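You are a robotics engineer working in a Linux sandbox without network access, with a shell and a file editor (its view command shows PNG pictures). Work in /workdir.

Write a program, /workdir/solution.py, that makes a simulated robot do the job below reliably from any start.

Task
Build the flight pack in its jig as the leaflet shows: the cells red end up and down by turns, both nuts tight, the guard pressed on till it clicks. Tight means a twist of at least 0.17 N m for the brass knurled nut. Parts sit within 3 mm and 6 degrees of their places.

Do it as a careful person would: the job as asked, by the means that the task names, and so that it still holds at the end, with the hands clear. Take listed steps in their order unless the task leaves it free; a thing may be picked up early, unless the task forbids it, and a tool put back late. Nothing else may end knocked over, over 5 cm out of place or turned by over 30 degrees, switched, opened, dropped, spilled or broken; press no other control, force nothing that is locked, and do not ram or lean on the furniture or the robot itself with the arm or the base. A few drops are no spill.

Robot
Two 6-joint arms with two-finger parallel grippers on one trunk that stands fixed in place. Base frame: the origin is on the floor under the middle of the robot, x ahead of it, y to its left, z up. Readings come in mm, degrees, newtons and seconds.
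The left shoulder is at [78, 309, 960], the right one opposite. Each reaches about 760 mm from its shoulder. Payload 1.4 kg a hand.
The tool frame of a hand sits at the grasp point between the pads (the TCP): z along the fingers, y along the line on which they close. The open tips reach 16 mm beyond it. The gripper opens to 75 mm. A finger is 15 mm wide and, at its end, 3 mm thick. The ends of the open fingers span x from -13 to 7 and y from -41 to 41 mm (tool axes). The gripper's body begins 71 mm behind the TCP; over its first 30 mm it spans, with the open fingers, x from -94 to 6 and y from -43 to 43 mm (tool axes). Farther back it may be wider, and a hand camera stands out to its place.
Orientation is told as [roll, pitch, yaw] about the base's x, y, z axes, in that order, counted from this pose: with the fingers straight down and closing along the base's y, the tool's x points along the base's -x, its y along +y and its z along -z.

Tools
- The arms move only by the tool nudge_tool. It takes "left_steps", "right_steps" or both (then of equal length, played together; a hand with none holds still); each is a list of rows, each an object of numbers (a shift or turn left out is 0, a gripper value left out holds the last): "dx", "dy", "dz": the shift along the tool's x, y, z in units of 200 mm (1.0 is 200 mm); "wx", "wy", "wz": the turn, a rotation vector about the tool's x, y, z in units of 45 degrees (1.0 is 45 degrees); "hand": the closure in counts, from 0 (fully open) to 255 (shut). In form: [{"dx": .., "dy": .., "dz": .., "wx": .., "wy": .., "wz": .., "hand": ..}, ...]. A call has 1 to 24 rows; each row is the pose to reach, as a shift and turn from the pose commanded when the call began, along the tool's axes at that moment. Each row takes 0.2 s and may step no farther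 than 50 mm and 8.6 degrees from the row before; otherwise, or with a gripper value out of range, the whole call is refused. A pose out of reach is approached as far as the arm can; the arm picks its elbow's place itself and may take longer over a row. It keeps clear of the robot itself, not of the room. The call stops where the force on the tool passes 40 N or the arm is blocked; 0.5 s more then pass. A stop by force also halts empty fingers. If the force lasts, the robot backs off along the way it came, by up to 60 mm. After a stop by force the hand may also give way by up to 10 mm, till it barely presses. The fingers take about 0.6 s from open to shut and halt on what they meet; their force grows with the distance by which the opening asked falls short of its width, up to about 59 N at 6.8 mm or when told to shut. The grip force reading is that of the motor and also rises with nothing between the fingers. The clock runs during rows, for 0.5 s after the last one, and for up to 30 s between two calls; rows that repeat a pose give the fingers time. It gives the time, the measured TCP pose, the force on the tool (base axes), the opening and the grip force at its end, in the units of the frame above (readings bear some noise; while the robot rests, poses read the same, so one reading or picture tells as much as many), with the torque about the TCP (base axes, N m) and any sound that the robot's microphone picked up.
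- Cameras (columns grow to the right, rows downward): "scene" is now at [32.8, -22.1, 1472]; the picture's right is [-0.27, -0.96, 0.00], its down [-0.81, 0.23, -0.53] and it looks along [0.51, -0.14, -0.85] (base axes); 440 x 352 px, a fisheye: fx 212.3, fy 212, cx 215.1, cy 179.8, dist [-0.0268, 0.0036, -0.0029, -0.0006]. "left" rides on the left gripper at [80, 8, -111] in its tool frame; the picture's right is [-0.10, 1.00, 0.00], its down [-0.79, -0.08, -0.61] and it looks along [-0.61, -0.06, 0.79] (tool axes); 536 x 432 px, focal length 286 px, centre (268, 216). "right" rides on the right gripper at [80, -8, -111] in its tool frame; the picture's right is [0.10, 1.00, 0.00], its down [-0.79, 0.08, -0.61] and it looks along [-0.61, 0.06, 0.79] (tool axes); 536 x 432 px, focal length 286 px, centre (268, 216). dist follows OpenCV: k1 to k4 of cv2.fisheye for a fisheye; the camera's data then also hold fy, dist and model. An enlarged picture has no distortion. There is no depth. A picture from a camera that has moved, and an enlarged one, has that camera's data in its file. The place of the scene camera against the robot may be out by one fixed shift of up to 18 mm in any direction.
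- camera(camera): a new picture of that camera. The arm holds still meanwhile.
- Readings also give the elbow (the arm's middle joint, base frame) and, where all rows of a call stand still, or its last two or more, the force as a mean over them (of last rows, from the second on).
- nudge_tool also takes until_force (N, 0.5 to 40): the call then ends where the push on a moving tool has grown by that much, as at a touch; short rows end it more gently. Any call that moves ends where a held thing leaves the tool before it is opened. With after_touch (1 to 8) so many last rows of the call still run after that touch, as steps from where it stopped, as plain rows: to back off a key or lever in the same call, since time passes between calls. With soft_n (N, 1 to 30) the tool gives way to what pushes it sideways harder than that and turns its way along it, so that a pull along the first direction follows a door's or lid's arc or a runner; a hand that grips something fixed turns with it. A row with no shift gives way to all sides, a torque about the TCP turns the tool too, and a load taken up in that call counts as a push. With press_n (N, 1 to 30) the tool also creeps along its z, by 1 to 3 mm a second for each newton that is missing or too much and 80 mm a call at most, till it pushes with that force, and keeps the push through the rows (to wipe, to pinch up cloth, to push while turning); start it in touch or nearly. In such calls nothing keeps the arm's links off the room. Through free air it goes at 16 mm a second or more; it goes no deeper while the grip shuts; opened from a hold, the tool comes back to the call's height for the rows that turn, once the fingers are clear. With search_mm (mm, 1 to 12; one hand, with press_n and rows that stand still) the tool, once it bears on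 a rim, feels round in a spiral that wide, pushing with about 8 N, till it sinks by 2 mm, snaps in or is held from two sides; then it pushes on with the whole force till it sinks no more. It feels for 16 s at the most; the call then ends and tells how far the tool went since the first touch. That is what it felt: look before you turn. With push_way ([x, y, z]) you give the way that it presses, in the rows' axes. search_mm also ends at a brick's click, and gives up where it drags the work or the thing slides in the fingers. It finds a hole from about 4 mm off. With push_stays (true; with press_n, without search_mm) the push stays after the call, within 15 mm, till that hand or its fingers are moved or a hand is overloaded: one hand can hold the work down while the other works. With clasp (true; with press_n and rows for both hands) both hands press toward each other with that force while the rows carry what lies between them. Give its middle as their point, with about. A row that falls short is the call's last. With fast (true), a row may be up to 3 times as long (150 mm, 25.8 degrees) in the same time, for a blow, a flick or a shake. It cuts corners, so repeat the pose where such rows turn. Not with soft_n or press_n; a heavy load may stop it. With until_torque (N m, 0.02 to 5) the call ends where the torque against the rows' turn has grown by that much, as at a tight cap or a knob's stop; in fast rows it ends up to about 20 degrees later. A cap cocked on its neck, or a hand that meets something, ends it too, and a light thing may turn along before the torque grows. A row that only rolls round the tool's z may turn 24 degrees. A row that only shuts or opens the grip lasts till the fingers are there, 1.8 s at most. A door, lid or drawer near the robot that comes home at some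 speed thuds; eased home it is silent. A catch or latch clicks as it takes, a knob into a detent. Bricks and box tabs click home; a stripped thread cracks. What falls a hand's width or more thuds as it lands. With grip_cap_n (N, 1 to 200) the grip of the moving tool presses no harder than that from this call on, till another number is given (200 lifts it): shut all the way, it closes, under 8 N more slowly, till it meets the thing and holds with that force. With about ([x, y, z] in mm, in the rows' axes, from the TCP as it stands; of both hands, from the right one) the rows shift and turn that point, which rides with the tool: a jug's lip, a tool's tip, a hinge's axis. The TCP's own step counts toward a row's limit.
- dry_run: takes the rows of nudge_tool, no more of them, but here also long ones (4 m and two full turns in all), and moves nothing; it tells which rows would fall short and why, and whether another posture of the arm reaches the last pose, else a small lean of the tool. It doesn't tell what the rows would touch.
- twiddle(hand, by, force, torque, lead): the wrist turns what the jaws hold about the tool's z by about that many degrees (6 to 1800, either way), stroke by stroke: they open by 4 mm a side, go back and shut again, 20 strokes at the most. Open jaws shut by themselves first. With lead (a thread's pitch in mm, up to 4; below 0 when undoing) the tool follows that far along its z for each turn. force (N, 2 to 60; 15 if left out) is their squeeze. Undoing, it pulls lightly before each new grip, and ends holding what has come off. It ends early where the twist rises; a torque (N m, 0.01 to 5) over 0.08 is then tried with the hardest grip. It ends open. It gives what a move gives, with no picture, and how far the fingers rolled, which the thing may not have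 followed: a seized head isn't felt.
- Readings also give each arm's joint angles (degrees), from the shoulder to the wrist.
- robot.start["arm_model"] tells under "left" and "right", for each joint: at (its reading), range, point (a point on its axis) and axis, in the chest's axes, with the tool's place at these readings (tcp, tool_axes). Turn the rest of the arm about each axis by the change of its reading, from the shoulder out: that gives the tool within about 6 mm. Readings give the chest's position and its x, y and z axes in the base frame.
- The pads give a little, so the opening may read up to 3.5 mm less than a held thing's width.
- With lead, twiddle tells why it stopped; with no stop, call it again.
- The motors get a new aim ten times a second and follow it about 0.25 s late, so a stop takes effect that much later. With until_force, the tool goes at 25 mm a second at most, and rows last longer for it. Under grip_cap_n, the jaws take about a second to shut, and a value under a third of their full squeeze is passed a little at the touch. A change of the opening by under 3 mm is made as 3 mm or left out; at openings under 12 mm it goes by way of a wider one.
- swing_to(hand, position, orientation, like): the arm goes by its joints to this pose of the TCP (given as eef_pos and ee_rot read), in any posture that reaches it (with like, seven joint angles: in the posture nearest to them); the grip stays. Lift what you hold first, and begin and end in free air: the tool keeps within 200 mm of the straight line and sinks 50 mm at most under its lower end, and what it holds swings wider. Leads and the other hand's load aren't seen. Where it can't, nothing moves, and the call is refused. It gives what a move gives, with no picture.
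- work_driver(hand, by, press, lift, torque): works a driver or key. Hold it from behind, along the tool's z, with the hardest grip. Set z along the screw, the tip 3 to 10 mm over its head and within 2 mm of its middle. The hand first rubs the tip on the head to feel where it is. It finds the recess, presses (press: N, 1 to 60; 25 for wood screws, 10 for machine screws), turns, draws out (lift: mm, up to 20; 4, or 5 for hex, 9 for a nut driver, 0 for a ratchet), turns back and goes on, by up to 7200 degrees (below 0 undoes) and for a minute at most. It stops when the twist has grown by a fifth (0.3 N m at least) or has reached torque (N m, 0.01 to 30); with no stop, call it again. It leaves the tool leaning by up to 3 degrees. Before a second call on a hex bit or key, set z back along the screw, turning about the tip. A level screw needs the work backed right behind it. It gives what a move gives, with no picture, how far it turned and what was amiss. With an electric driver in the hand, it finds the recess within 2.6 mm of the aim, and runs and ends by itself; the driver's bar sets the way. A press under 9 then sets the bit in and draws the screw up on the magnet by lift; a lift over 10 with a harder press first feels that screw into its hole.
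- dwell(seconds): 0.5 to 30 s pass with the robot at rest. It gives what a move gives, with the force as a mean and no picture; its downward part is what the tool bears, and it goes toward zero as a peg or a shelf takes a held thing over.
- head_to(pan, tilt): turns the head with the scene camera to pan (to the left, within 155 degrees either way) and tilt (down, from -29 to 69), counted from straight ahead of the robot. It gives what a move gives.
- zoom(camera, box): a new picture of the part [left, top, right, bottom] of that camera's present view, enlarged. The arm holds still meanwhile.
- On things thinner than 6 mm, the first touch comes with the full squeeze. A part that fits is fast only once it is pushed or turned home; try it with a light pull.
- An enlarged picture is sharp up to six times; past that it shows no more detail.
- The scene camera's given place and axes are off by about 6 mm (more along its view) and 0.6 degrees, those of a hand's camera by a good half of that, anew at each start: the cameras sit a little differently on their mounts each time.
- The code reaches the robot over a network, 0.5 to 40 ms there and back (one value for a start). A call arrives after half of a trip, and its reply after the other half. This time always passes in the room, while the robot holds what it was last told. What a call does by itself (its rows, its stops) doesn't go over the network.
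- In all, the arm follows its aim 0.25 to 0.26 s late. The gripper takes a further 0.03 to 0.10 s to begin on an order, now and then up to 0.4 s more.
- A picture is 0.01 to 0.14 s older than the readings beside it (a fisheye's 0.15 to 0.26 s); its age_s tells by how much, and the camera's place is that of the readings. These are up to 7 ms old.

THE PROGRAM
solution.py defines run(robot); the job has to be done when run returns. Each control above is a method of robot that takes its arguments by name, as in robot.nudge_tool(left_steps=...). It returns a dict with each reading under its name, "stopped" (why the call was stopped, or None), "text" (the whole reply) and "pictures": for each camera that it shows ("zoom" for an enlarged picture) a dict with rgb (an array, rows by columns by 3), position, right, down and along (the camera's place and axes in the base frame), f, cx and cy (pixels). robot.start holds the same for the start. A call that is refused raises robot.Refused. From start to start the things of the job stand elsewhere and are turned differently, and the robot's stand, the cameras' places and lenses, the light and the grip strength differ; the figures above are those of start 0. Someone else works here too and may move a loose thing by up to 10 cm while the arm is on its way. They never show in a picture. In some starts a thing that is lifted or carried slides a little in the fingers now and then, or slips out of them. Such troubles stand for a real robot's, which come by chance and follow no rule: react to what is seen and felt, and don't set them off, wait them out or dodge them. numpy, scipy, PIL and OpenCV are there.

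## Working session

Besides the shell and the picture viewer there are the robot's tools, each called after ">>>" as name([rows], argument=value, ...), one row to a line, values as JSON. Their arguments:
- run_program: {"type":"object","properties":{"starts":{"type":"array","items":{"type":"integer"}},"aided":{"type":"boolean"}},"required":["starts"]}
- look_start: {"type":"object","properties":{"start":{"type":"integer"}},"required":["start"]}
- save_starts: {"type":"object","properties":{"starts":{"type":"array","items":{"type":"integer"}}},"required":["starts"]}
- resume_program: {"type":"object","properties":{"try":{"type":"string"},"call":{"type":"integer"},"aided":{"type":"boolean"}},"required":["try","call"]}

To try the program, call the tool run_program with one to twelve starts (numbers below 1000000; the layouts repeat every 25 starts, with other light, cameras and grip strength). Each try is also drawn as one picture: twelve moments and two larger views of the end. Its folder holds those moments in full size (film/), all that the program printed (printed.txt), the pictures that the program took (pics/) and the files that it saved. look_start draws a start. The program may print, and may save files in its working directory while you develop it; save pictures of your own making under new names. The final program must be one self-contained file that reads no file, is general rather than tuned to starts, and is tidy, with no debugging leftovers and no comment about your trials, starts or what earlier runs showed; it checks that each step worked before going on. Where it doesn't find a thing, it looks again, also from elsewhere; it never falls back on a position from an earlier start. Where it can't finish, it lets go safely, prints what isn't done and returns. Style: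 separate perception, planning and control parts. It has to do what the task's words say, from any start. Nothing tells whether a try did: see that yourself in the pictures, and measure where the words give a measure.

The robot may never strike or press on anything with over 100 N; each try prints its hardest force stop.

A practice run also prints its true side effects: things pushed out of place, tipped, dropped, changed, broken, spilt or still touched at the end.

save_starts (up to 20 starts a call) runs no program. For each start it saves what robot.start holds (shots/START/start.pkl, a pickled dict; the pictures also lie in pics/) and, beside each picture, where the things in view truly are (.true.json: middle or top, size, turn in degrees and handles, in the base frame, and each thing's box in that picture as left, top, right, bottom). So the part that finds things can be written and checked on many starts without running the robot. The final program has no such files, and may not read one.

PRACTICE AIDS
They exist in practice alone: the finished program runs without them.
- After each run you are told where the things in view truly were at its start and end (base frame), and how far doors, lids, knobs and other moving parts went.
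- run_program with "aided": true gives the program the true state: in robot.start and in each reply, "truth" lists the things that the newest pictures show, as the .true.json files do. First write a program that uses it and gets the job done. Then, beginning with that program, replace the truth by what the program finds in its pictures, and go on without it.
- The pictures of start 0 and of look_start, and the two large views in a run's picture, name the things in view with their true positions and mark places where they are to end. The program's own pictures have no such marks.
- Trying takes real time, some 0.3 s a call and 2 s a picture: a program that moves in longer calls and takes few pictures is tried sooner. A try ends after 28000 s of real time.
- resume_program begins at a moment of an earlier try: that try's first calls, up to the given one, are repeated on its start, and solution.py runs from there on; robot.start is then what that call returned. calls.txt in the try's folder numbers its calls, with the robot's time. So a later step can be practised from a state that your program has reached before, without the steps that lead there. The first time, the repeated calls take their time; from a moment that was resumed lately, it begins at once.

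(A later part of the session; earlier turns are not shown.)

View /workdir/runs/055_start98/film.png

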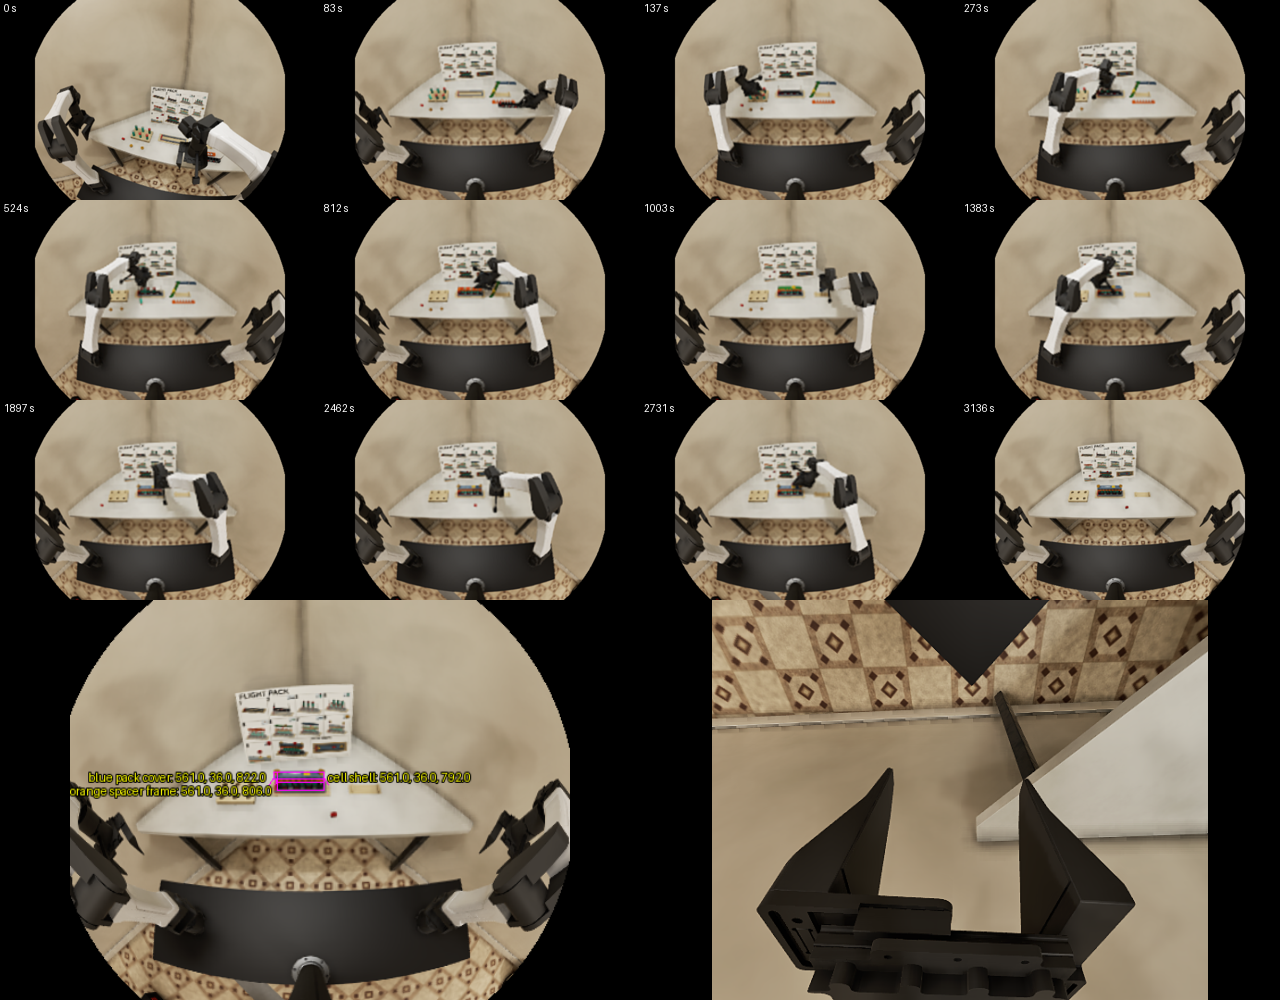

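```bash
cd /workdir; sed -n 2255,2739p solution.py
```

```text
        self.errors.add(self.q, displacement(self.read, self.tool.local), noise)


class Seat(Frame):
    """One of the like-looking poses in which a part fills a slot, and how far the part is from it."""

    def __init__(self, part, base, place, slot):
        super().__init__(inverse(base.world) @ place, base)
        self.part, self.slot, self.entry = part, slot, slot.entry
        self.foot = UP * (0 if place[2, 2] > -0.5 else part.shape.high[2])
        lever, upright = part.shape.high[0], 1 / (2.5 * DEG)
        turning = lever / slot.play if SYMMETRY[part.name] else 0
        self.weights = np.array([1 / slot.play, 1 / slot.play, 0, upright, max(lever / 3, upright), turning])

    def miss(self, place):
        """Shift and turn of the part from its seat, along the base's axes."""
        goal, axes = self.world, self.parent.world[:3, :3]
        return np.r_[(apply(place, self.foot) - apply(goal, self.foot)) @ axes,
                     rotvec(place[:3, :3] @ goal[:3, :3].T) @ axes]

    @property
    def height(self):
        return self.miss(self.part.world)[2]

    def is_within(self, height, turn_deg):
        """Whether the part is over its seat and that low; the higher end of a long one counts too."""
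        miss = self.miss(self.part.world)
        level = miss[2] + max(0, abs(miss[4]) * self.part.shape.high[0] - 1.5)
        return np.hypot(*miss[:2]) < 2.5 and level < height and np.linalg.norm(miss[3:]) < turn_deg * DEG

    @property
    def engaged(self):
        return self.is_within(self.entry - 2.5, 12)

    @property
    def focus(self):
        corners = self.part.shape.corners * (1, 1, 0) + self.foot
        return np.vstack([apply(self.world, corners * (1.2, 1.5, 1)) + UP * (self.entry + z) for z in (-10, 25)])

    def tool_at(self, height):
        return shifted(self.world, UP * height) @ inverse(self.part.local)

    def landing(self, arm):
        """The weighted miss with which the part would come down if the shoulder alone turned, and its slopes."""
        miss, slopes = arm.slopes(lambda tool: self.miss(tool @ self.part.local))
        miss[2] -= self.entry
        arc = slopes[:, 1] / slopes[2, 1]
        return self.weights * (miss - arc * miss[2]), self.weights[:, None] * (slopes - np.outer(arc, slopes[2]))


class Hands:
    """The moves that the assembly steps are made of."""

    def __init__(self, robot, scene):
        self.scene, self.tracker = scene, Tracker(scene)
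        self.arms = [Arm(robot, side) for side in ('left', 'right')]
        self.random, self.unfinished_strokes = np.random.default_rng(1), []

    # Free flight

    def park(self, arm):
        if not arm.parked:
            arm.travel(Router(arm, self.scene).plan(arm.park_posture))
            arm.parked = True

    def fly(self, arm, tool, opening=None):
        for other in self.arms:
            if other is not arm:
                self.park(other)
        posture = arm.posture_for(tool)
        miss = displacement(arm.true_tool(posture), tool)
        if arm.kin.solve(arm.kin.forward(posture))[1] < 0 or np.abs(miss).max() > 3:
            raise Trouble(f'the {arm.side} arm cannot reach there')
        arm.travel(Router(arm, self.scene, opening).plan(posture), opening)

    def look_out(self, arm, bearing):
        """Holds a hand high over the table, turned that far from the jig."""
        way = self.scene.jig.centre - arm.kin.base
        axes = rot(UP * (np.arctan2(way[1], way[0]) + bearing))
        spot = arm.kin.base * (1, 1, 0) + axes @ (390, 0, TABLE_Z + 190)
        self.fly(arm, pose(spot, axes @ rot((0, -10 * DEG, 0)) @ FINGERS_DOWN), FULL_OPENING)

    def calibrate(self, arm, bearing):
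        self.look_out(arm, bearing)
        self.tracker.place_camera(arm)
        self.tracker.place_hand(arm)

    def look_round(self, name):
        for arm, bearing in box_points(self.arms, np.array([0, -30, 30]) * DEG):
            if self.scene.lacks(name):
                with suppress(Trouble):
                    self.look_out(arm, bearing)
                    self.tracker.look_for(arm, name)

    def steer(self, arm, tool, tolerance=1.5):
        """Brings the tool to a true pose nearby, as well as the readings can tell."""
        arm.anchor()
        if np.linalg.norm(arm.tool.world[:3, 3] - tool[:3, 3]) > 4:
            arm.follow(arm.line(tool))
        weights = 1 / spread(tolerance, tolerance * 1.2)
        for _ in range(4):
            miss, slopes = arm.slopes(lambda at: weights * displacement(tool, at))
            if np.linalg.norm(miss) < 1:
                break
            arm.trim(arm.best_trim(miss, slopes))

    # Taking and leaving

    def approach(self, arm, part, hold, rise, opening):
        """Comes down to a tool pose in the frame of a loose part, looking on the way."""
        self.fly(arm, shifted(part.world @ hold, UP * rise), opening)
        self.tracker.locate(arm, part)
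        for height in (12, 0, 0):
            goal = shifted(part.world @ hold, UP * height)
            if np.linalg.norm(arm.tool.world[:3, 3] - goal[:3, 3]) > 1.8:
                self.steer(arm, goal)
                self.tracker.follow(arm, part)

    def grasp(self, plan):
        arm, part = plan.arm, plan.part
        self.approach(arm, part, plan.hold, plan.source.rise, plan.take_opening)
        arm.grip(0)
        if not -3.8 < arm.opening - plan.width < 2.5:
            raise Trouble(f'the {part.name} was missed')
        self.scene.stale |= is_propped(part) and not self.tracker.in_rack(part) and not part.lies_on(self.scene.jig)
        part.attach(arm.tool)
        arm.held = part

    def lift(self, arm, rise):
        arm.rise(rise)
        self.tracker.observe(arm, arm.held, arm.held.outline, spread(2.5, 3), head=False)

    def release(self, arm, opening):
        arm.relax()
        arm.held.attach(None)
        arm.held = None
        arm.grip(opening)
        arm.rise(LIFT)

    def put_down(self, arm, place, opening):
        part = arm.held
        seat = Seat(part, Frame(np.eye(4)), place, ON_TABLE)
        self.fly(arm, seat.tool_at(LIFT))
        for height in (14, 6):
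            with suppress(Trouble):
                self.tracker.observe(arm, part, part.outline, spread(1.5, 2))
            self.steer(arm, seat.tool_at(height), 2)
        self.swing(arm, seat, -4)
        self.release(arm, opening)
        part.local = grounded(part)
        self.tracker.locate(arm, part)

    def pull(self, plan):
        arm, part = plan.arm, plan.part
        self.approach(arm, part, inverse(part.world) @ plan.tools()[0], LIFT, 0)
        self.scene.stale = True
        arm.follow([arm.posture_for(tool) for tool in plan.tools()[1:]], rest=False)
        part.local = plan.places()[-1]
        arm.rise(LIFT)

    def back_off(self, arm):
        """Puts down what a hand still holds, or else opens it and draws it up; then parks it."""
        if arm.parked:
            return
        arm.wait(1)
        part = arm.held
        if part is not None and arm.opening > 5:
            arm.rise(clear_rise(self.scene, part))
            with suppress(Trouble):
                self.tracker.observe(arm, part, part.outline, spread(3, 6))
            self.put_down(arm, *plan_put_down(arm, self.scene, self.random))
        else:
            if part is not None:
                part.attach(None)
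                part.local, arm.held = grounded(part), None
            if arm.shut and arm.opening > 3:
                arm.relax()
                arm.grip(arm.opening + 12)
            if arm.tool.world[2, 3] < TABLE_Z + 130:
                arm.rise(LIFT)
        self.park(arm)

    # Fitting parts

    def watch(self, arm, seat):
        self.tracker.observe(arm, seat.part, seat.focus, spread(1, 1))

    def bring(self, arm, seat):
        """Carries the part to its seat and holds it just over it."""
        rise = seat.slot.rise
        self.fly(arm, seat.tool_at(rise))
        self.tracker.observe(arm, seat.part, np.vstack([seat.focus, seat.part.outline]), spread(1.5, 2))
        if Surroundings(self.scene, [seat.part]).gripper(seat.tool_at(0), arm.opening) < -2.2:
            raise Trouble(f'the {seat.part.name} sits badly in the fingers')
        if rise > seat.entry + 25:
            self.steer(arm, seat.tool_at(rise - 4), 2)
            if not any(self.lower(arm, seat, seat.entry + 16) or seat.height < rise - 20 for _ in range(2)):
                raise Trouble(f'the {seat.part.name} is caught above its seat')
        arm.follow(arm.line(seat.tool_at(seat.entry + 7), 4))

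    def align(self, arm, seat, hover=6.5, tries=10):
        """Looks and trims the joints till the part would land in its seat."""
        for count in range(tries):
            self.watch(arm, seat)
            miss, slopes = seat.landing(arm)
            height, rise = arm.slopes(lambda tool: seat.miss(tool @ seat.part.local)[2:3] - seat.entry - hover)
            if np.linalg.norm(miss) < 0.55 * (1 + count / tries):
                return
            arm.trim(arm.best_trim(np.r_[miss, height / 7], np.vstack([slopes, rise / 7])))

    def swing(self, arm, seat, height):
        """Lowers the part with the shoulder alone, so that friction keeps the other joints as they are."""
        miss, rise = arm.slopes(lambda tool: seat.miss(tool @ seat.part.local)[2:3] - height)
        change = -arm.SHOULDER * miss[0] / rise[0, 1]
        count = int(abs(miss[0]) / 2.5) + 1
        arm.send([arm.q + arm.lead(np.sign(change)) + change * min(1, k / count) for k in range(count + 3)])

    def lower(self, arm, seat, height, stage=14.0):
        """Takes the part straight down in short stages; tells whether it got there."""
        while seat.height > height + 4:
            start = seat.height
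            aim = start - (start - height) / np.ceil((start - height) / stage)
            arm.follow(arm.line(seat.tool_at(aim), 5), rest=False)
            if seat.height > (start + aim) / 2 + 1:
                return False
        return True

    def rock(self, arm):
        """Circles with the wrist while the arm keeps pressing."""
        base = arm.kin.exact(arm.command)
        angles = np.arange(1, 13) * np.pi / 3
        circle = np.c_[np.zeros((12, 3)), np.cos(angles), np.sin(angles), np.sin(angles / 2)] * 1.8 * DEG
        arm.send([*(base + circle), base])

    def engage(self, arm, seat):
        """Sets the part into the mouth of its seat."""
        for _ in range(6):
            self.align(arm, seat)
            self.swing(arm, seat, seat.entry - 6)
            self.watch(arm, seat)
            if not seat.engaged:
                self.rock(arm)
                self.watch(arm, seat)
            if seat.engaged:
                return
            arm.follow(arm.line(seat.tool_at(seat.entry + 8)))
        raise Trouble(f'the {seat.part.name} does not enter its seat')

    def slide_home(self, arm, seat):
        """Slides an engaged part down to its seat, rocking it where it catches; tells whether it got there."""
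        for count in range(5):
            if self.lower(arm, seat, 0):
                arm.follow(arm.line(seat.tool_at(-3 - count), 3), rest=False)
                self.watch(arm, seat)
                if seat.height < 1.0 + 0.2 * count:
                    return True
            self.rock(arm)
        return False

    def press_till_click(self, arm, seat):
        """Pushes ever harder; the robot may take the push for a block and end it."""
        for force in (12, 19, 25, None):
            if not arm.clicks:
                try:
                    arm.push(seat.part.centre, force) if force else arm.press(28)
                except Slip:
                    raise
                except Trouble:
                    arm.wait(0.5)

    # Nuts

    def watch_nut(self, stroke):
        nut = stroke.nut
        focus = np.vstack([nut.outline + shift for shift in box_points((-4, 4), (-8, 8), (-6, 18))])
        self.tracker.observe(stroke.arm, nut, focus, spread((0.1, 0.1, 0.5), 0.1))
        nut.home = shifted(nut.home, UP * (nut.local[2, 3] - nut.home[2, 3]))

    def grip_nut(self, stroke, squeeze):
        for count in range(3):
            self.steer(stroke.arm, stroke.tool(0, count), 3)
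            stroke.arm.grip(0, squeeze)
            if abs(stroke.arm.opening - 21) < 2.2:
                return
            stroke.arm.grip(stroke.OPENING)
            stroke.arm.rise(8)
            self.watch_nut(stroke)
        raise Trouble('the nut is not between the fingers')

    def wind(self, stroke, effort, watch):
        """Gives a nut one stroke and comes back open; tells how far the hand turned and what stopped it."""
        arm, nut, stop = stroke.arm, stroke.nut, None
        self.grip_nut(stroke, effort.squeeze)
        try:
            arm.follow(stroke.way_forward(effort), rest=False, until_torque=effort.twist)
        except (Slip, Stall) as trouble:
            stop = trouble
        turned = max(stroke.turned(), 0)
        nut.local = nut.home = shifted(nut.home, -UP * THREAD_PITCH * turned / (2 * np.pi))
        if watch:
            self.watch_nut(stroke)
        arm.grip(stroke.OPENING)
        arm.travel(stroke.way_back(turned))
        return turned, stop

    def screw(self, nut, gap=-np.inf):
        """Turns a nut down till it is that near the cover, or else till it is tight; tells how far it turned.

        Once it bears, the strokes are slow and firm. It is tight when the twist has ended two strokes running, the
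        second of them before the fingers have passed much more than one facet of its rim.
        """
        stroke = plan_stroke(self.arms, nut, Surroundings(self.scene, [nut]), self.unfinished_strokes)
        self.unfinished_strokes.append(stroke)
        self.fly(stroke.arm, stroke.tool(0, 22), stroke.OPENING)
        self.watch_nut(stroke)
        self.steer(stroke.arm, stroke.tool(0), 2.2)
        self.watch_nut(stroke)
        total, stops = 0.0, []
        for count in range(int(11 * 2 * np.pi / stroke.span)):
            height = nut.home[2, 3] - COVER_TOP
            if height < gap or len(stops) >= 4 or len(stops) >= 2 and isinstance(stops[-1], Stall):
                break
            turned, stop = self.wind(stroke, TIGHTEN if stops or height < 0 else RUN_DOWN, watch=count % 3 == 1)
            total += turned
            stops = [] if stop is None else [*stops, stop] if turned < 45 * DEG else [stop]
        else:
            raise Trouble('the nut does not go down its thread')
        stroke.arm.rise(22)
        self.watch_nut(stroke)
        if nut.home[2, 3] > COVER_TOP + max(gap, 0) + 1.5:
            raise Trouble('the nut has stopped above the cover')
        self.unfinished_strokes.remove(stroke)
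        return total


class Job:
    """The steps of the leaflet, each repeated till it is seen to have worked."""

    TRIES = 16

    def __init__(self, robot):
        self.robot = robot
        self.scene = Scene(robot)
        self.hands = Hands(robot, self.scene)
        self.planner = Planner(self.scene, self.hands.arms)
        self.filled, self.placings, self.tight = {}, dict.fromkeys(SLOTS, 0), False

    def prepare(self):
        """Clears the head's view, finds the things, and finds out where the hands and their cameras truly are."""
        for arm in self.hands.arms:
            arm.travel([np.r_[arm.q[0], arm.park_posture[1:]], arm.park_posture])
            arm.parked = True
        self.first_of([partial(self.scene.survey, pan, tilt) for pan, tilt in ((0, 58), (12, 50), (-12, 64))])
        self.calibrate()

    def calibrate(self):
        for arm in self.hands.arms:
            self.first_of([partial(self.hands.calibrate, arm, bearing * DEG) for bearing in (0, 15, -15)])

    @staticmethod
    def first_of(ways):
        for way in ways[:-1]:
            with suppress(Trouble):
                return way()
        return ways[-1]()

    def regroup(self, slot):
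        """Takes the hands out of the way and finds the loose parts anew."""
        for arm in self.hands.arms:
            self.hands.back_off(arm)
        if self.filled and self.filled[SHELL_SLOT] in self.hands.tracker.misplaced():
            raise Trouble('the shell has left the jig')
        wanted = None if slot in self.filled else slot
        self.scene.take_stock(self.scene.overview(), wanted)
        if wanted:
            self.hands.look_round(slot.name)

    def insist(self, slot, step):
        """Repeats a step on a slot till it gives a result; it regroups after troubles and calibrates if they last."""
        troubles = 0
        for _ in range(self.TRIES):
            try:
                if self.scene.stale:
                    self.regroup(slot)
                if troubles % 4 == 2:
                    self.calibrate()
                result, troubles = step(slot), 0
                if result is not None:
                    return result
            except (Trouble, self.robot.Refused) as trouble:
                print(f'{slot.name}: {trouble}')
                troubles += 1
                self.scene.stale |= not isinstance(trouble, Surprise)
        raise Trouble(f'the {slot.name} could not be finished')

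    def seated_part(self, slot):
        """The loose part that fills a slot, if any; from then on it belongs to the pack."""
        base, height = self.scene.base_for(slot), np.clip(1.4 + 0.4 * self.placings[slot], 1.8, 3)
        for part in self.scene.loose(slot.name):
            for place in base.world @ slot.local @ spins(slot.name, 180):
                seat = Seat(part, base, place, slot)
                if slot is GUARD_SLOT:
                    home = seat.engaged and any(arm.clicks for arm in self.hands.arms)
                else:
                    home = seat.is_within(height, 8 if slot in NUT_SLOTS else 4)
                if home and slot in NUT_SLOTS and seat.height < -0.6 * THREAD_LENGTH:
                    part.local = seat.world @ pose(-UP * THREAD_LENGTH) @ resting('nut', OVER)
                    raise Surprise('the nut has slid past the thread, so it is upside down')
                if home:
                    part.attach(base)
                    part.local = part.home = seat.local
                    self.filled[slot] = part
                    return part
        return None

    def transfer(self, plan):
        arm, hands = plan.arm, self.hands
        seat = plan.slot and Seat(plan.part, self.scene.base_for(plan.slot), plan.place, plan.slot)
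        hands.grasp(plan)
        if not seat:
            hands.lift(arm, plan.source.rise)
            return hands.put_down(arm, plan.place, plan.leave_opening)
        if not seat.engaged:
            hands.lift(arm, plan.source.rise)
            hands.bring(arm, seat)
            hands.engage(arm, seat)
        if plan.slot is GUARD_SLOT:
            hands.press_till_click(arm, seat)
        elif not hands.slide_home(arm, seat):
            self.scene.stale = True
        hands.release(arm, plan.leave_opening)
        self.placings[plan.slot] += 1
        return hands.watch(arm, seat)

    def fill(self, slot):
        """One move toward filling a slot; gives the part once it is there."""
        if not self.seated_part(slot):
            plan = self.planner.next_move(slot)
            try:
                self.hands.pull(plan) if isinstance(plan, Pull) else self.transfer(plan)
            except Trouble:
                self.planner.distrust(plan)
                raise
        return self.filled.get(slot) or self.seated_part(slot)

    def fit_nuts(self):
        """A nut that bears on the cover alone would tip it, so both are run down near it, then tightened by turns."""
        for slot, gap in zip(NUT_SLOTS, (1.4, 0.4)):
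            self.insist(slot, self.fill)
            self.insist(slot, lambda slot: self.hands.screw(self.filled[slot], gap))
        for count, slot in enumerate(NUT_SLOTS * 3):
            turned = self.insist(slot, lambda slot: self.hands.screw(self.filled[slot]))
            if count >= 2 and turned < 90 * DEG:
                break
        self.tight = True

    def build(self):
        self.prepare()
        for slot in (SHELL_SLOT, *CELL_SLOTS, *PLATE_SLOTS):
            self.insist(slot, self.fill)
        self.fit_nuts()
        for arm in self.hands.arms:
            arm.clicks = 0
        self.insist(GUARD_SLOT, self.fill)

    def finish(self):
        """Takes the hands clear and prints what is not done."""
        for arm in self.hands.arms if self.scene.leaflet else []:
            for _ in range(3):
                with suppress(Trouble, self.robot.Refused):
                    self.hands.back_off(arm)
        missing = [f'{slot.name} not fitted' for slot in SLOTS if slot not in self.filled]
        missing += [] if self.tight else ['nuts not tight']
        if self.filled:
            missing += [f'{part.name} out of place' for part in self.hands.tracker.misplaced()]
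        print('Not done: ' + ', '.join(missing) if missing else 'The flight pack is built.')


def run(robot):
    job = Job(robot)
    try:
        job.build()
    except Exception as trouble:  # whatever ends the job, the hands must still let go and withdraw
        print(f'Stopped: {trouble}')
    job.finish()
```

```bash
cd /workdir; sed -n 1484,1820p solution.py
```

```text
def lowest_corner(poses, corners):
    return poses[..., 2, 3] + (poses[..., 2, :3] @ corners.T).min(-1)


class Grasps:
    """The ways to hold a kind of part: tool poses in its frame, its width between the fingers, and a cost."""

    def __init__(self, *groups):
        """A group gives the spots where the fingertips go with their costs, the width for each way of closing, and
        the leans."""
        rows = []
        for spots, turns, leans in groups:
            for (*point, cost), (turn, width), lean in itertools.product(spots, turns.items(), leans):
                axes = rot(UP * turn * DEG) @ rot((0, lean * DEG, 0)) @ FINGERS_DOWN
                rows.append((pose(point - axes @ TIP, axes), width, cost))
        self.holds, self.widths, self.costs = map(np.array, zip(*rows))


def bar_spots(heights):
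    return [(x, 0, z, (x / 45) ** 2 + cost) for x in (-72, *range(-60, 61, 15), 72) for z, cost in heights.items()]


SOME_LEAN, ANY_LEAN = range(-50, 51, 5), range(-180, 180, 5)
FLAT_BAR_GRASPS = Grasps((bar_spots({7.8: 0, 9.6: 0.3, 11.5: 1.5}), {0: 27, 180: 27}, SOME_LEAN))
GRASPS = dict(
    shell=Grasps((bar_spots({18.5: 0, 21: 0.3})[2:-2], {0: 27, 180: 27}, SOME_LEAN),
                 ([(x, 0, 42, 12) for x in POSTS], {90: 8.9, 270: 8.9}, range(-130, 131, 10))),
    spacer=FLAT_BAR_GRASPS, cover=FLAT_BAR_GRASPS,
    board=Grasps(([(CONNECTOR_X, 0, 12.6, 0)], {0: 13.2, 90: 21, 180: 13.2, 270: 21}, SOME_LEAN)),
    cell=Grasps(([(0, 0, 53, 0), (0, 0, 12, 0), (0, 0, 58, 0.5), (0, 0, 7, 0.5)], {0: 18}, ANY_LEAN)),
    nut=Grasps(([(0, 0, 9.5, 0), (0, 0, 11, 0.2)], {0: 22.6}, ANY_LEAN)),
    guard=Grasps(([(0, 0, 9, 0), (0, 0, 11, 0.2)], {0: 13.2, 90: 20.8, 180: 13.2, 270: 20.8}, ANY_LEAN)))
STOP_RESTS = dict(RESTS, nut=[UPRIGHT, SIDEWAYS], guard=[UPRIGHT, SIDEWAYS, ENDWAYS])


@cache
def spins(name, round_count=36):
    """The turns about its own z that leave a kind of part looking the same."""
    count = SYMMETRY[name] or round_count
    return np.array([flat_pose(0, 0, 0, 2 * np.pi * k / count) for k in range(count)])


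def reach_costs(arm, tools, rise, around):
    """Infinite where the arm cannot hold the tool so; low for an upright hand, far from joint limits and walls."""
    costs = np.full(tools.shape[:-2], np.inf)
    sound = (tools[..., 2, 2] < -0.4) & (np.abs(tools[..., 2, 1]) < 0.2)
    sound[sound] = ((lowest_corner(tools[sound], TIP_CORNERS) > TABLE_Z + 0.9)
                    & (lowest_corner(tools[sound], Surroundings.PALM_CORNERS) > TABLE_Z + 5))
    tools = tools[sound]
    lean = np.arccos(np.minimum(-tools[:, 2, 2], 1)) / (42 * DEG)
    tools[:, :3, 3] -= arm.errors.base_shift
    q, room = arm.kin.solve(tools)
    tools[:, 2, 3] += rise
    room, gap = np.minimum(room, arm.kin.solve(tools)[1]), around.wrist(arm, q)
    cost = (3 * np.maximum(0, 1 - room / (20 * DEG)) ** 2 + 5 * np.maximum(0, 1 - gap / 40) ** 2
            + lean ** 4 + 0.5 * lean ** 2)
    costs[sound] = np.where((room > LEAST_ROOM) & (gap > 14), cost, np.inf)
    return costs


class Stop:
    """A place where a part is taken or left, how far the hand must rise over it, and how much its costs weigh."""

    GRAZES = [(0, 1.2), (9, 1.0), (14, 4.0)]  # what it costs if the gripping fingers still graze something that high

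    def __init__(self, name, place, rise, around, weight=1.0):
        self.name, self.place, self.rise, self.around, self.weight = name, place, rise, around, weight
        self.itself = apply(place, SHAPES[name].skin)
        self.crowdings, self.reach = {}, {}

    def tools(self, picks=slice(None)):
        return (self.place @ spins(self.name))[None] @ GRASPS[self.name].holds[picks, None]

    def reach_costs(self, arm):
        if arm not in self.reach:
            self.reach[arm] = self.weight * reach_costs(arm, self.tools(), self.rise, self.around)
        return self.reach[arm]

    def crowding(self, grasp, spin):
        """The cost of the gripper's nearness to things on its way down, and the opening that gives the most room."""
        if (grasp, spin) not in self.crowdings:
            tool, width = self.tools([grasp])[0, spin], GRASPS[self.name].widths[grasp]
            shut, options = self.around.gripper(tool, width) + 2, []
            for play in (9.0, 6.0, 3.5):
                gap = min(play, shut)
                for height in np.linspace(0, self.rise, 4):
                    if gap >= LEAST_GAP:
                        gap = min(gap, self.around.gripper(shifted(tool, UP * height), width + 2 * play, self.itself))
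                options.append((gap, width + 2 * play))
                if gap >= min(0.7 * play, shut) or gap < -7:
                    break
            gap, opening = max(options)
            cost = 2.5 * max(0, 1 - gap / 6) ** 2 if gap >= LEAST_GAP else np.inf
            for height, charge in self.GRAZES if gap >= LEAST_GAP and shut < 2.8 else []:
                cost += charge * (self.around.gripper(shifted(tool, UP * height), width) < 0.8)
            self.crowdings[grasp, spin] = cost, opening
        return self.crowdings[grasp, spin]

    def best_spin(self, arm, grasp):
        """The cheapest of the part's like-looking turns for a grasp: cost, tool pose and opening."""
        best, costs = (np.inf, None, None), self.reach_costs(arm)[grasp]
        for spin in np.argsort(costs):
            if costs[spin] >= best[0]:
                break
            crowding, opening = self.crowding(grasp, spin)
            cost = costs[spin] + self.weight * crowding
            if cost < best[0]:
                best = (cost, self.tools([grasp])[0, spin], opening)
        return best

    def least_costs(self, arms):
        """For each arm and grasp, the cost as far as reach alone tells."""
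        return np.array([self.reach_costs(arm).min(1) for arm in arms])

    def full_costs(self, arms):
        return np.array([[self.best_spin(arm, k)[0] for k in range(len(GRASPS[self.name].holds))] for arm in arms])


class Transfer:
    """One arm takes a part with one grasp and leaves it elsewhere."""

    def __init__(self, arm, grasp, cost, source, target):
        self.arm, self.grasp, self.cost, self.source, self.target = arm, grasp, cost, source, target
        self.part = self.slot = None
        self.width = GRASPS[target.name].widths[grasp]
        _, take_tool, self.take_opening = source.best_spin(arm, grasp)
        _, leave_tool, self.leave_opening = target.best_spin(arm, grasp)
        self.hold = inverse(source.place) @ take_tool
        self.place = leave_tool @ inverse(self.hold)


def plan_transfer(arms, source, target, extra=0.0, limit=np.inf):
    """The cheapest way to move a part between two stops with one grasp, or None; extra costs go by arm and grasp."""
    own = GRASPS[source.name].costs + np.array([[0.25 * arm.parked] for arm in arms]) + extra
    bounds = own + source.least_costs(arms) + target.least_costs(arms)
    best = None
    for side, grasp in zip(*np.unravel_index(np.argsort(bounds, axis=None), bounds.shape)):
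        if bounds[side, grasp] >= limit:
            break
        cost = own[side, grasp] + source.best_spin(arms[side], grasp)[0]
        if cost < limit:
            cost += target.best_spin(arms[side], grasp)[0]
        if cost < limit:
            best, limit = Transfer(arms[side], grasp, cost, source, target), cost
    return best


def clear_rise(scene, part):
    """How far a part has to be lifted to come free of what is round it."""
    others = Surroundings(scene, [part])
    return next((rise for rise in np.arange(LIFT, 90, 10)
                 if others.part(part.shape, shifted(part.world, UP * (rise - 8))) > 0.5), 90)


def table_stops(scene, part, count, random):
    """Free places on the table where a part could be put down, with room for the fingers round it."""
    around, jig = Surroundings(scene, [part]), shifted(scene.jig.world, (18, 0, 0))
    rests, stops = [UPRIGHT] if part.name == 'shell' and part.world[2, 2] > 0.7 else STOP_RESTS[part.name], []
    for _ in range(40 * count):
        x, y, yaw = random.uniform((scene.front, -520, 0), (620, 520, 2 * np.pi))
        place = flat_pose(x, y, TABLE_Z, yaw) @ resting(part.name, rests[len(stops) % len(rests)])
        corners = apply(place, part.shape.corners)
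        off_jig = (np.abs(apply(inverse(jig), corners)[:, :2]) - (130, 78)).max(1).min() > 0
        if corners[:, 0].min() > scene.front + 20 and off_jig and around.part(part.shape, place) > 24:
            stops.append(Stop(part.name, place, LIFT, around))
            if len(stops) == count:
                break
    return stops


def plan_by_way_of(arms, source, stops, goal, extra=0.0, limit=np.inf):
    """The first transfer of the cheapest way to a goal with one to three stops on the table, or None."""
    own = GRASPS[source.name].costs + REGRASP_COST
    there = np.array([stop.least_costs(arms) for stop in stops], np.float32)
    holding = goal.full_costs(arms)
    for _ in range(3):
        onward = (there + own + holding).min((1, 2))
        holding = np.minimum(holding, (there + onward[:, None, None]).min(0))
    onward = np.minimum(onward, 50)
    bounds = (there + source.full_costs(arms) + extra).min((1, 2)) + onward
    best = None
    for k in np.argsort(bounds)[:30]:
        if bounds[k] >= limit:
            break
        plan = plan_transfer(arms, source, stops[k], extra, limit - onward[k])
        check = plan and plan_transfer(arms, stops[k], goal)
        if plan:
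            plan.cost += check.cost + REGRASP_COST if check else onward[k] + 1
            if plan.cost < limit:
                best, limit = plan, plan.cost
    return best


class Pull:
    """Shut fingertips go down behind one end of a flat bar and swing that end round toward the arm."""

    TIP_HEIGHT, START_GAP = 1.5, 11.0

    def __init__(self, arm, part, contact, angle, axes):
        self.arm, self.part, self.contact, self.angle, self.axes = arm, part, np.array(contact), angle, axes
        self.cost, self.slot = np.inf, None

    def places(self):
        """Friction makes the bar turn about a point beyond its middle."""
        x, y = self.contact
        pivot = pose((x - np.sign(x) * np.hypot(x, self.part.shape.high[0]), 0, 0))
        angles = -np.sign(x * y) * np.arange(0, self.angle + 0.01, 3 * DEG)
        return np.array([self.part.world @ pivot @ flat_pose(0, 0, 0, angle) @ inverse(pivot) for angle in angles])

    def tools(self):
        """Tool poses from a start clear of the bar; the finger's front edge bears on the bar's far top edge."""
        edge = np.r_[self.contact, self.part.shape.high[2]]
        start = apply(self.part.world, edge + (0, np.sign(edge[1]) * self.START_GAP, 0))
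        points = np.array([start, *(apply(place, edge) for place in self.places())])
        way = self.axes[:, 2]
        corners = points + way * (TABLE_Z + self.TIP_HEIGHT - points[:, 2:]) / way[2]
        return np.array([pose(corner - self.axes @ TIP_CORNERS[0], self.axes) for corner in corners])


def plan_pull(arms, part, scene, goal):
    """The pull that leaves a bar where it is easiest to go on with it, or None."""
    around, with_part = Surroundings(scene, [part]), Surroundings(scene)
    holding, options = goal.full_costs(arms), []
    for x, y, angle in box_points((-70, -52, 52, 70), (-13.5, 13.5), np.array([30, 45, 60, 75]) * DEG):
        places = Pull(None, part, (x, y), angle, None).places()
        onward = 0
        for place in places[[-3, -1]]:
            there = Stop(part.name, place, LIFT, around).least_costs(arms) + GRASPS[part.name].costs
            onward = max(onward, min((there + holding).min(), there.min() + REGRASP_COST + 4))
        crowding = max(0, 6 - min(around.part(part.shape, place) for place in places[2::2]))
        at_edge = apply(places[-1], part.shape.corners)[:, 0].min() < scene.front + 30
        for arm, turn, lean in box_points(arms, (-20, 0, 20), range(20, 51, 5)) if not at_edge else []:
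            way = apply(part.world, (x, y, 0)) - arm.kin.base
            axes = rot(UP * (np.arctan2(way[1], way[0]) + turn * DEG)) @ rot((0, -lean * DEG, 0)) @ FINGERS_DOWN
            pull = Pull(arm, part, (x, y), angle, axes)
            if np.isfinite(onward):
                reach = reach_costs(arm, pull.tools()[[0, -1]], LIFT, around).max()
                pull.cost = onward + 0.6 * reach + crowding + 2 * angle + abs(turn) / 40
                options.append(pull)
    for pull in sorted(options, key=lambda pull: pull.cost)[:300]:
        tools = pull.tools()
        descent = [with_part.gripper(shifted(tools[0], UP * height), 0) for height in (0, LIFT / 2, LIFT)]
        if np.isfinite(pull.cost) and min(descent) > 2 and min(around.gripper(tool, 0) for tool in tools[::2]) > 3:
            return pull
    return None


def plan_put_down(arm, scene, random):
    """A near, free place on the table that suits the grip on a held part, and the opening to let go of it with."""
    part, options = arm.held, []
    for stop in table_stops(scene, part, 300, random):
        places = stop.place @ spins(part.name)
        costs = reach_costs(arm, places @ inverse(part.local), LIFT, stop.around)
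        costs += np.linalg.norm(stop.place[:3, 3] - part.centre) / 100
        options.append((costs.min(), places[costs.argmin()], stop.around))
    for cost, place, around in sorted(options, key=lambda option: option[0]):
        if np.isfinite(cost) and around.gripper(place @ inverse(part.local), arm.opening + 14) > 3:
            return place, arm.opening + 14
    raise Trouble(f'no place to put the {part.name} down')


class Planner:
    """Chooses the next move toward filling a slot: the part itself, a new grasp on it, or something in its way."""

    FAIR_COST = 9.0

    def __init__(self, scene, arms):
        self.scene, self.arms = scene, arms
        self.random = np.random.default_rng(0)
        self.doubts = {name: np.zeros((len(arms), len(grasps.holds))) for name, grasps in GRASPS.items()}

    def distrust(self, plan):
        """Makes grasps like one that failed dearer, and more so each time."""
        if isinstance(plan, Pull):
            return
        holds = GRASPS[plan.part.name].holds
        apart = ((holds - holds[plan.grasp])[:, :3] ** 2 / (0.15, 0.15, 0.15, 400)).sum((1, 2))
        doubts = self.doubts[plan.part.name][self.arms.index(plan.arm)]
        doubts += np.exp(-apart) * min(1 + doubts[plan.grasp], 4)

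    def source(self, part):
        return Stop(part.name, part.world, clear_rise(self.scene, part), Surroundings(self.scene, [part]))

    def goal(self, part, slot):
        place = self.scene.base_for(slot).world @ slot.local
        return Stop(part.name, place, slot.rise, Surroundings(self.scene, [part]), 1.5)

    def by_table(self, part, source, goal, limit=np.inf):
        stops = table_stops(self.scene, part, 250, self.random)
        return plan_by_way_of(self.arms, source, stops, goal, self.doubts[part.name], limit)

    def aside(self, part):
        """A move that takes a part out of the way, to where it will be easy to fetch."""
        source = self.source(part)
        plan = self.by_table(part, source, self.goal(part, next(slot for slot in SLOTS if slot.name == part.name)))
        for stop in table_stops(self.scene, part, 40, self.random) if plan is None else []:
            plan = plan or plan_transfer(self.arms, source, stop, self.doubts[part.name])
        if plan:
            plan.part = part
        return plan

    def onward(self, parts, slot):
        """The cheapest move that brings one of the parts to the slot, or nearer to it."""
        best, limit = None, np.inf
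        ends = {part: (self.source(part), self.goal(part, slot)) for part in parts}
        for part in parts:
            plan = plan_transfer(self.arms, *ends[part], self.doubts[part.name], limit)
            if plan:
                plan.part, plan.slot, best, limit = part, slot, plan, plan.cost
        for part in sorted(parts, key=lambda part: -part.world[2, 2] * slot.local[2, 2])[:3]:
            plan = self.by_table(part, *ends[part], limit) if limit > self.FAIR_COST else None
            if plan:
                plan.part, best, limit = part, plan, plan.cost
        if limit > self.FAIR_COST + 3 and slot.name in ('spacer', 'cover') and not is_propped(parts[0]):
            pull = plan_pull(self.arms, parts[0], self.scene, ends[parts[0]][1])
            best = pull if pull and pull.cost < limit + 3 else best
        return best

    def next_move(self, slot):
        loose, parts = self.scene.loose(), self.scene.loose(slot.name)
        if not parts:
            raise Trouble(f'no {slot.name} was found')
        parts = [part for part in parts if part.lies_on(self.scene.jig)] or parts
        for body in loose:
            if body not in parts and any(body.lies_on(under) for under in [self.scene.jig, *parts]):
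                plan = self.aside(body)
                if plan:
                    return plan
        plan = self.onward(parts, slot)
        gaps = {body: np.linalg.norm(body.skin[::7, None] - parts[0].skin[::7], axis=-1).min()
                for body in loose if body not in parts and plan is None}
        for body in sorted(gaps, key=gaps.get):
            plan = plan or (self.aside(body) if gaps[body] < Surroundings.FAR else None)
        if plan is None:
            raise Trouble(f'no way to move the {slot.name}')
        return plan
```

```bash
cd /workdir; head -3 runs/055_start98/calls.txt | cut -c1-300; grep -n -E "until_force|press_n|grip_cap" runs/055_start98/calls.txt | tail -80 | cut -c1-200
```

```text
1 4.5 s nudge_tool
2 9.9 s nudge_tool
3 14.4 s nudge_tool
```

```bash
cd /workdir; cat mont.py; python3 - <<'E'
import re
L=[l.split() for l in open('runs/055_start98/calls.txt')]
print(len(L)); print(L[-5:])
from collections import Counter
print(Counter(l[3] for l in L))
print([ (l[0],l[1]) for l in L if l[3] not in('nudge_tool','camera','zoom')][-40:])
E
ls runs/055_start98/film; tail -c 400 runs/055_start98/calls.txt
```

```text
import sys,cv2,numpy as np
def mont(files,out,cols=3,scale=1.0):
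    ims=[cv2.imread(f) if isinstance(f,str) else f for f in files]
    ims=[cv2.resize(i,None,fx=scale,fy=scale,interpolation=cv2.INTER_CUBIC if scale>1 else cv2.INTER_AREA) for i in ims]
    h=max(i.shape[0] for i in ims); w=max(i.shape[1] for i in ims)
    rows=(len(ims)+cols-1)//cols
    M=np.zeros((rows*h,cols*w,3),np.uint8)
    for k,i in enumerate(ims):
        y,x=k//cols*h,k%cols*w
        M[y:y+i.shape[0],x:x+i.shape[1]]=i
        if isinstance(files[k],str): cv2.putText(M,files[k].split('/')[-1][:-4],(x+3,y+12),0,0.4,(0,255,255),1)
    cv2.imwrite(out,M)
if __name__=='__main__':
    mont(sys.argv[4:],sys.argv[1],int(sys.argv[2]),float(sys.argv[3]))
2651
[['2647', '3132.7', 's', 'zoom'], ['2648', '3132.7', 's', 'zoom'], ['2649', '3132.8', 's', 'zoom'], ['2650', '3133.6', 's', 'zoom'], ['2651', '3136.4', 's', 'zoom']]
Counter({'zoom': 1063, 'nudge_tool': 1049, 'camera': 513, 'dwell': 18, 'swing_to': 7, 'head_to': 1})
[('4', '15.7'), ('5', '17.2'), ('317', '337.3'), ('367', '412.9'), ('564', '622.5'), ('716', '811.9'), ('777', '896.2'), ('852', '1003.0'), ('1299', '1813.6'), ('1308', '1824.3'), ('1360', '1926.2'), ('1366', '1936.7'), ('1388', '1970.9'), ('1398', '1983.6'), ('1435', '2034.4'), ('1436', '2035.2'), ('1641', '2190.2'), ('1896', '2414.8'), ('2081', '2584.9'), ('2299', '2783.4'), ('2523', '2985.7'), ('2528', '2990.9'), ('2533', '2996.0'), ('2538', '3001.1'), ('2593', '3070.7'), ('2640', '3124.0')]
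00_0s.png
01_83s.png
02_137s.png
03_273s.png
04_524s.png
05_812s.png
06_1003s.png
07_1383s.png
08_1897s.png
09_2462s.png
10_2731s.png
11_3136s.png
33 3110.3 s nudge_tool
2634 3112.6 s nudge_tool
2635 3118.0 s nudge_tool
2636 3120.7 s nudge_tool
2637 3120.7 s camera
2638 3120.7 s zoom
2639 3121.5 s camera
2640 3124.0 s dwell
2641 3129.4 s nudge_tool
2642 3132.1 s nudge_tool
2643 3132.1 s zoom
2644 3132.3 s zoom
2645 3132.3 s zoom
2646 3132.3 s zoom
2647 3132.7 s zoom
2648 3132.7 s zoom
2649 3132.8 s zoom
2650 3133.6 s zoom
2651 3136.4 s zoom
```

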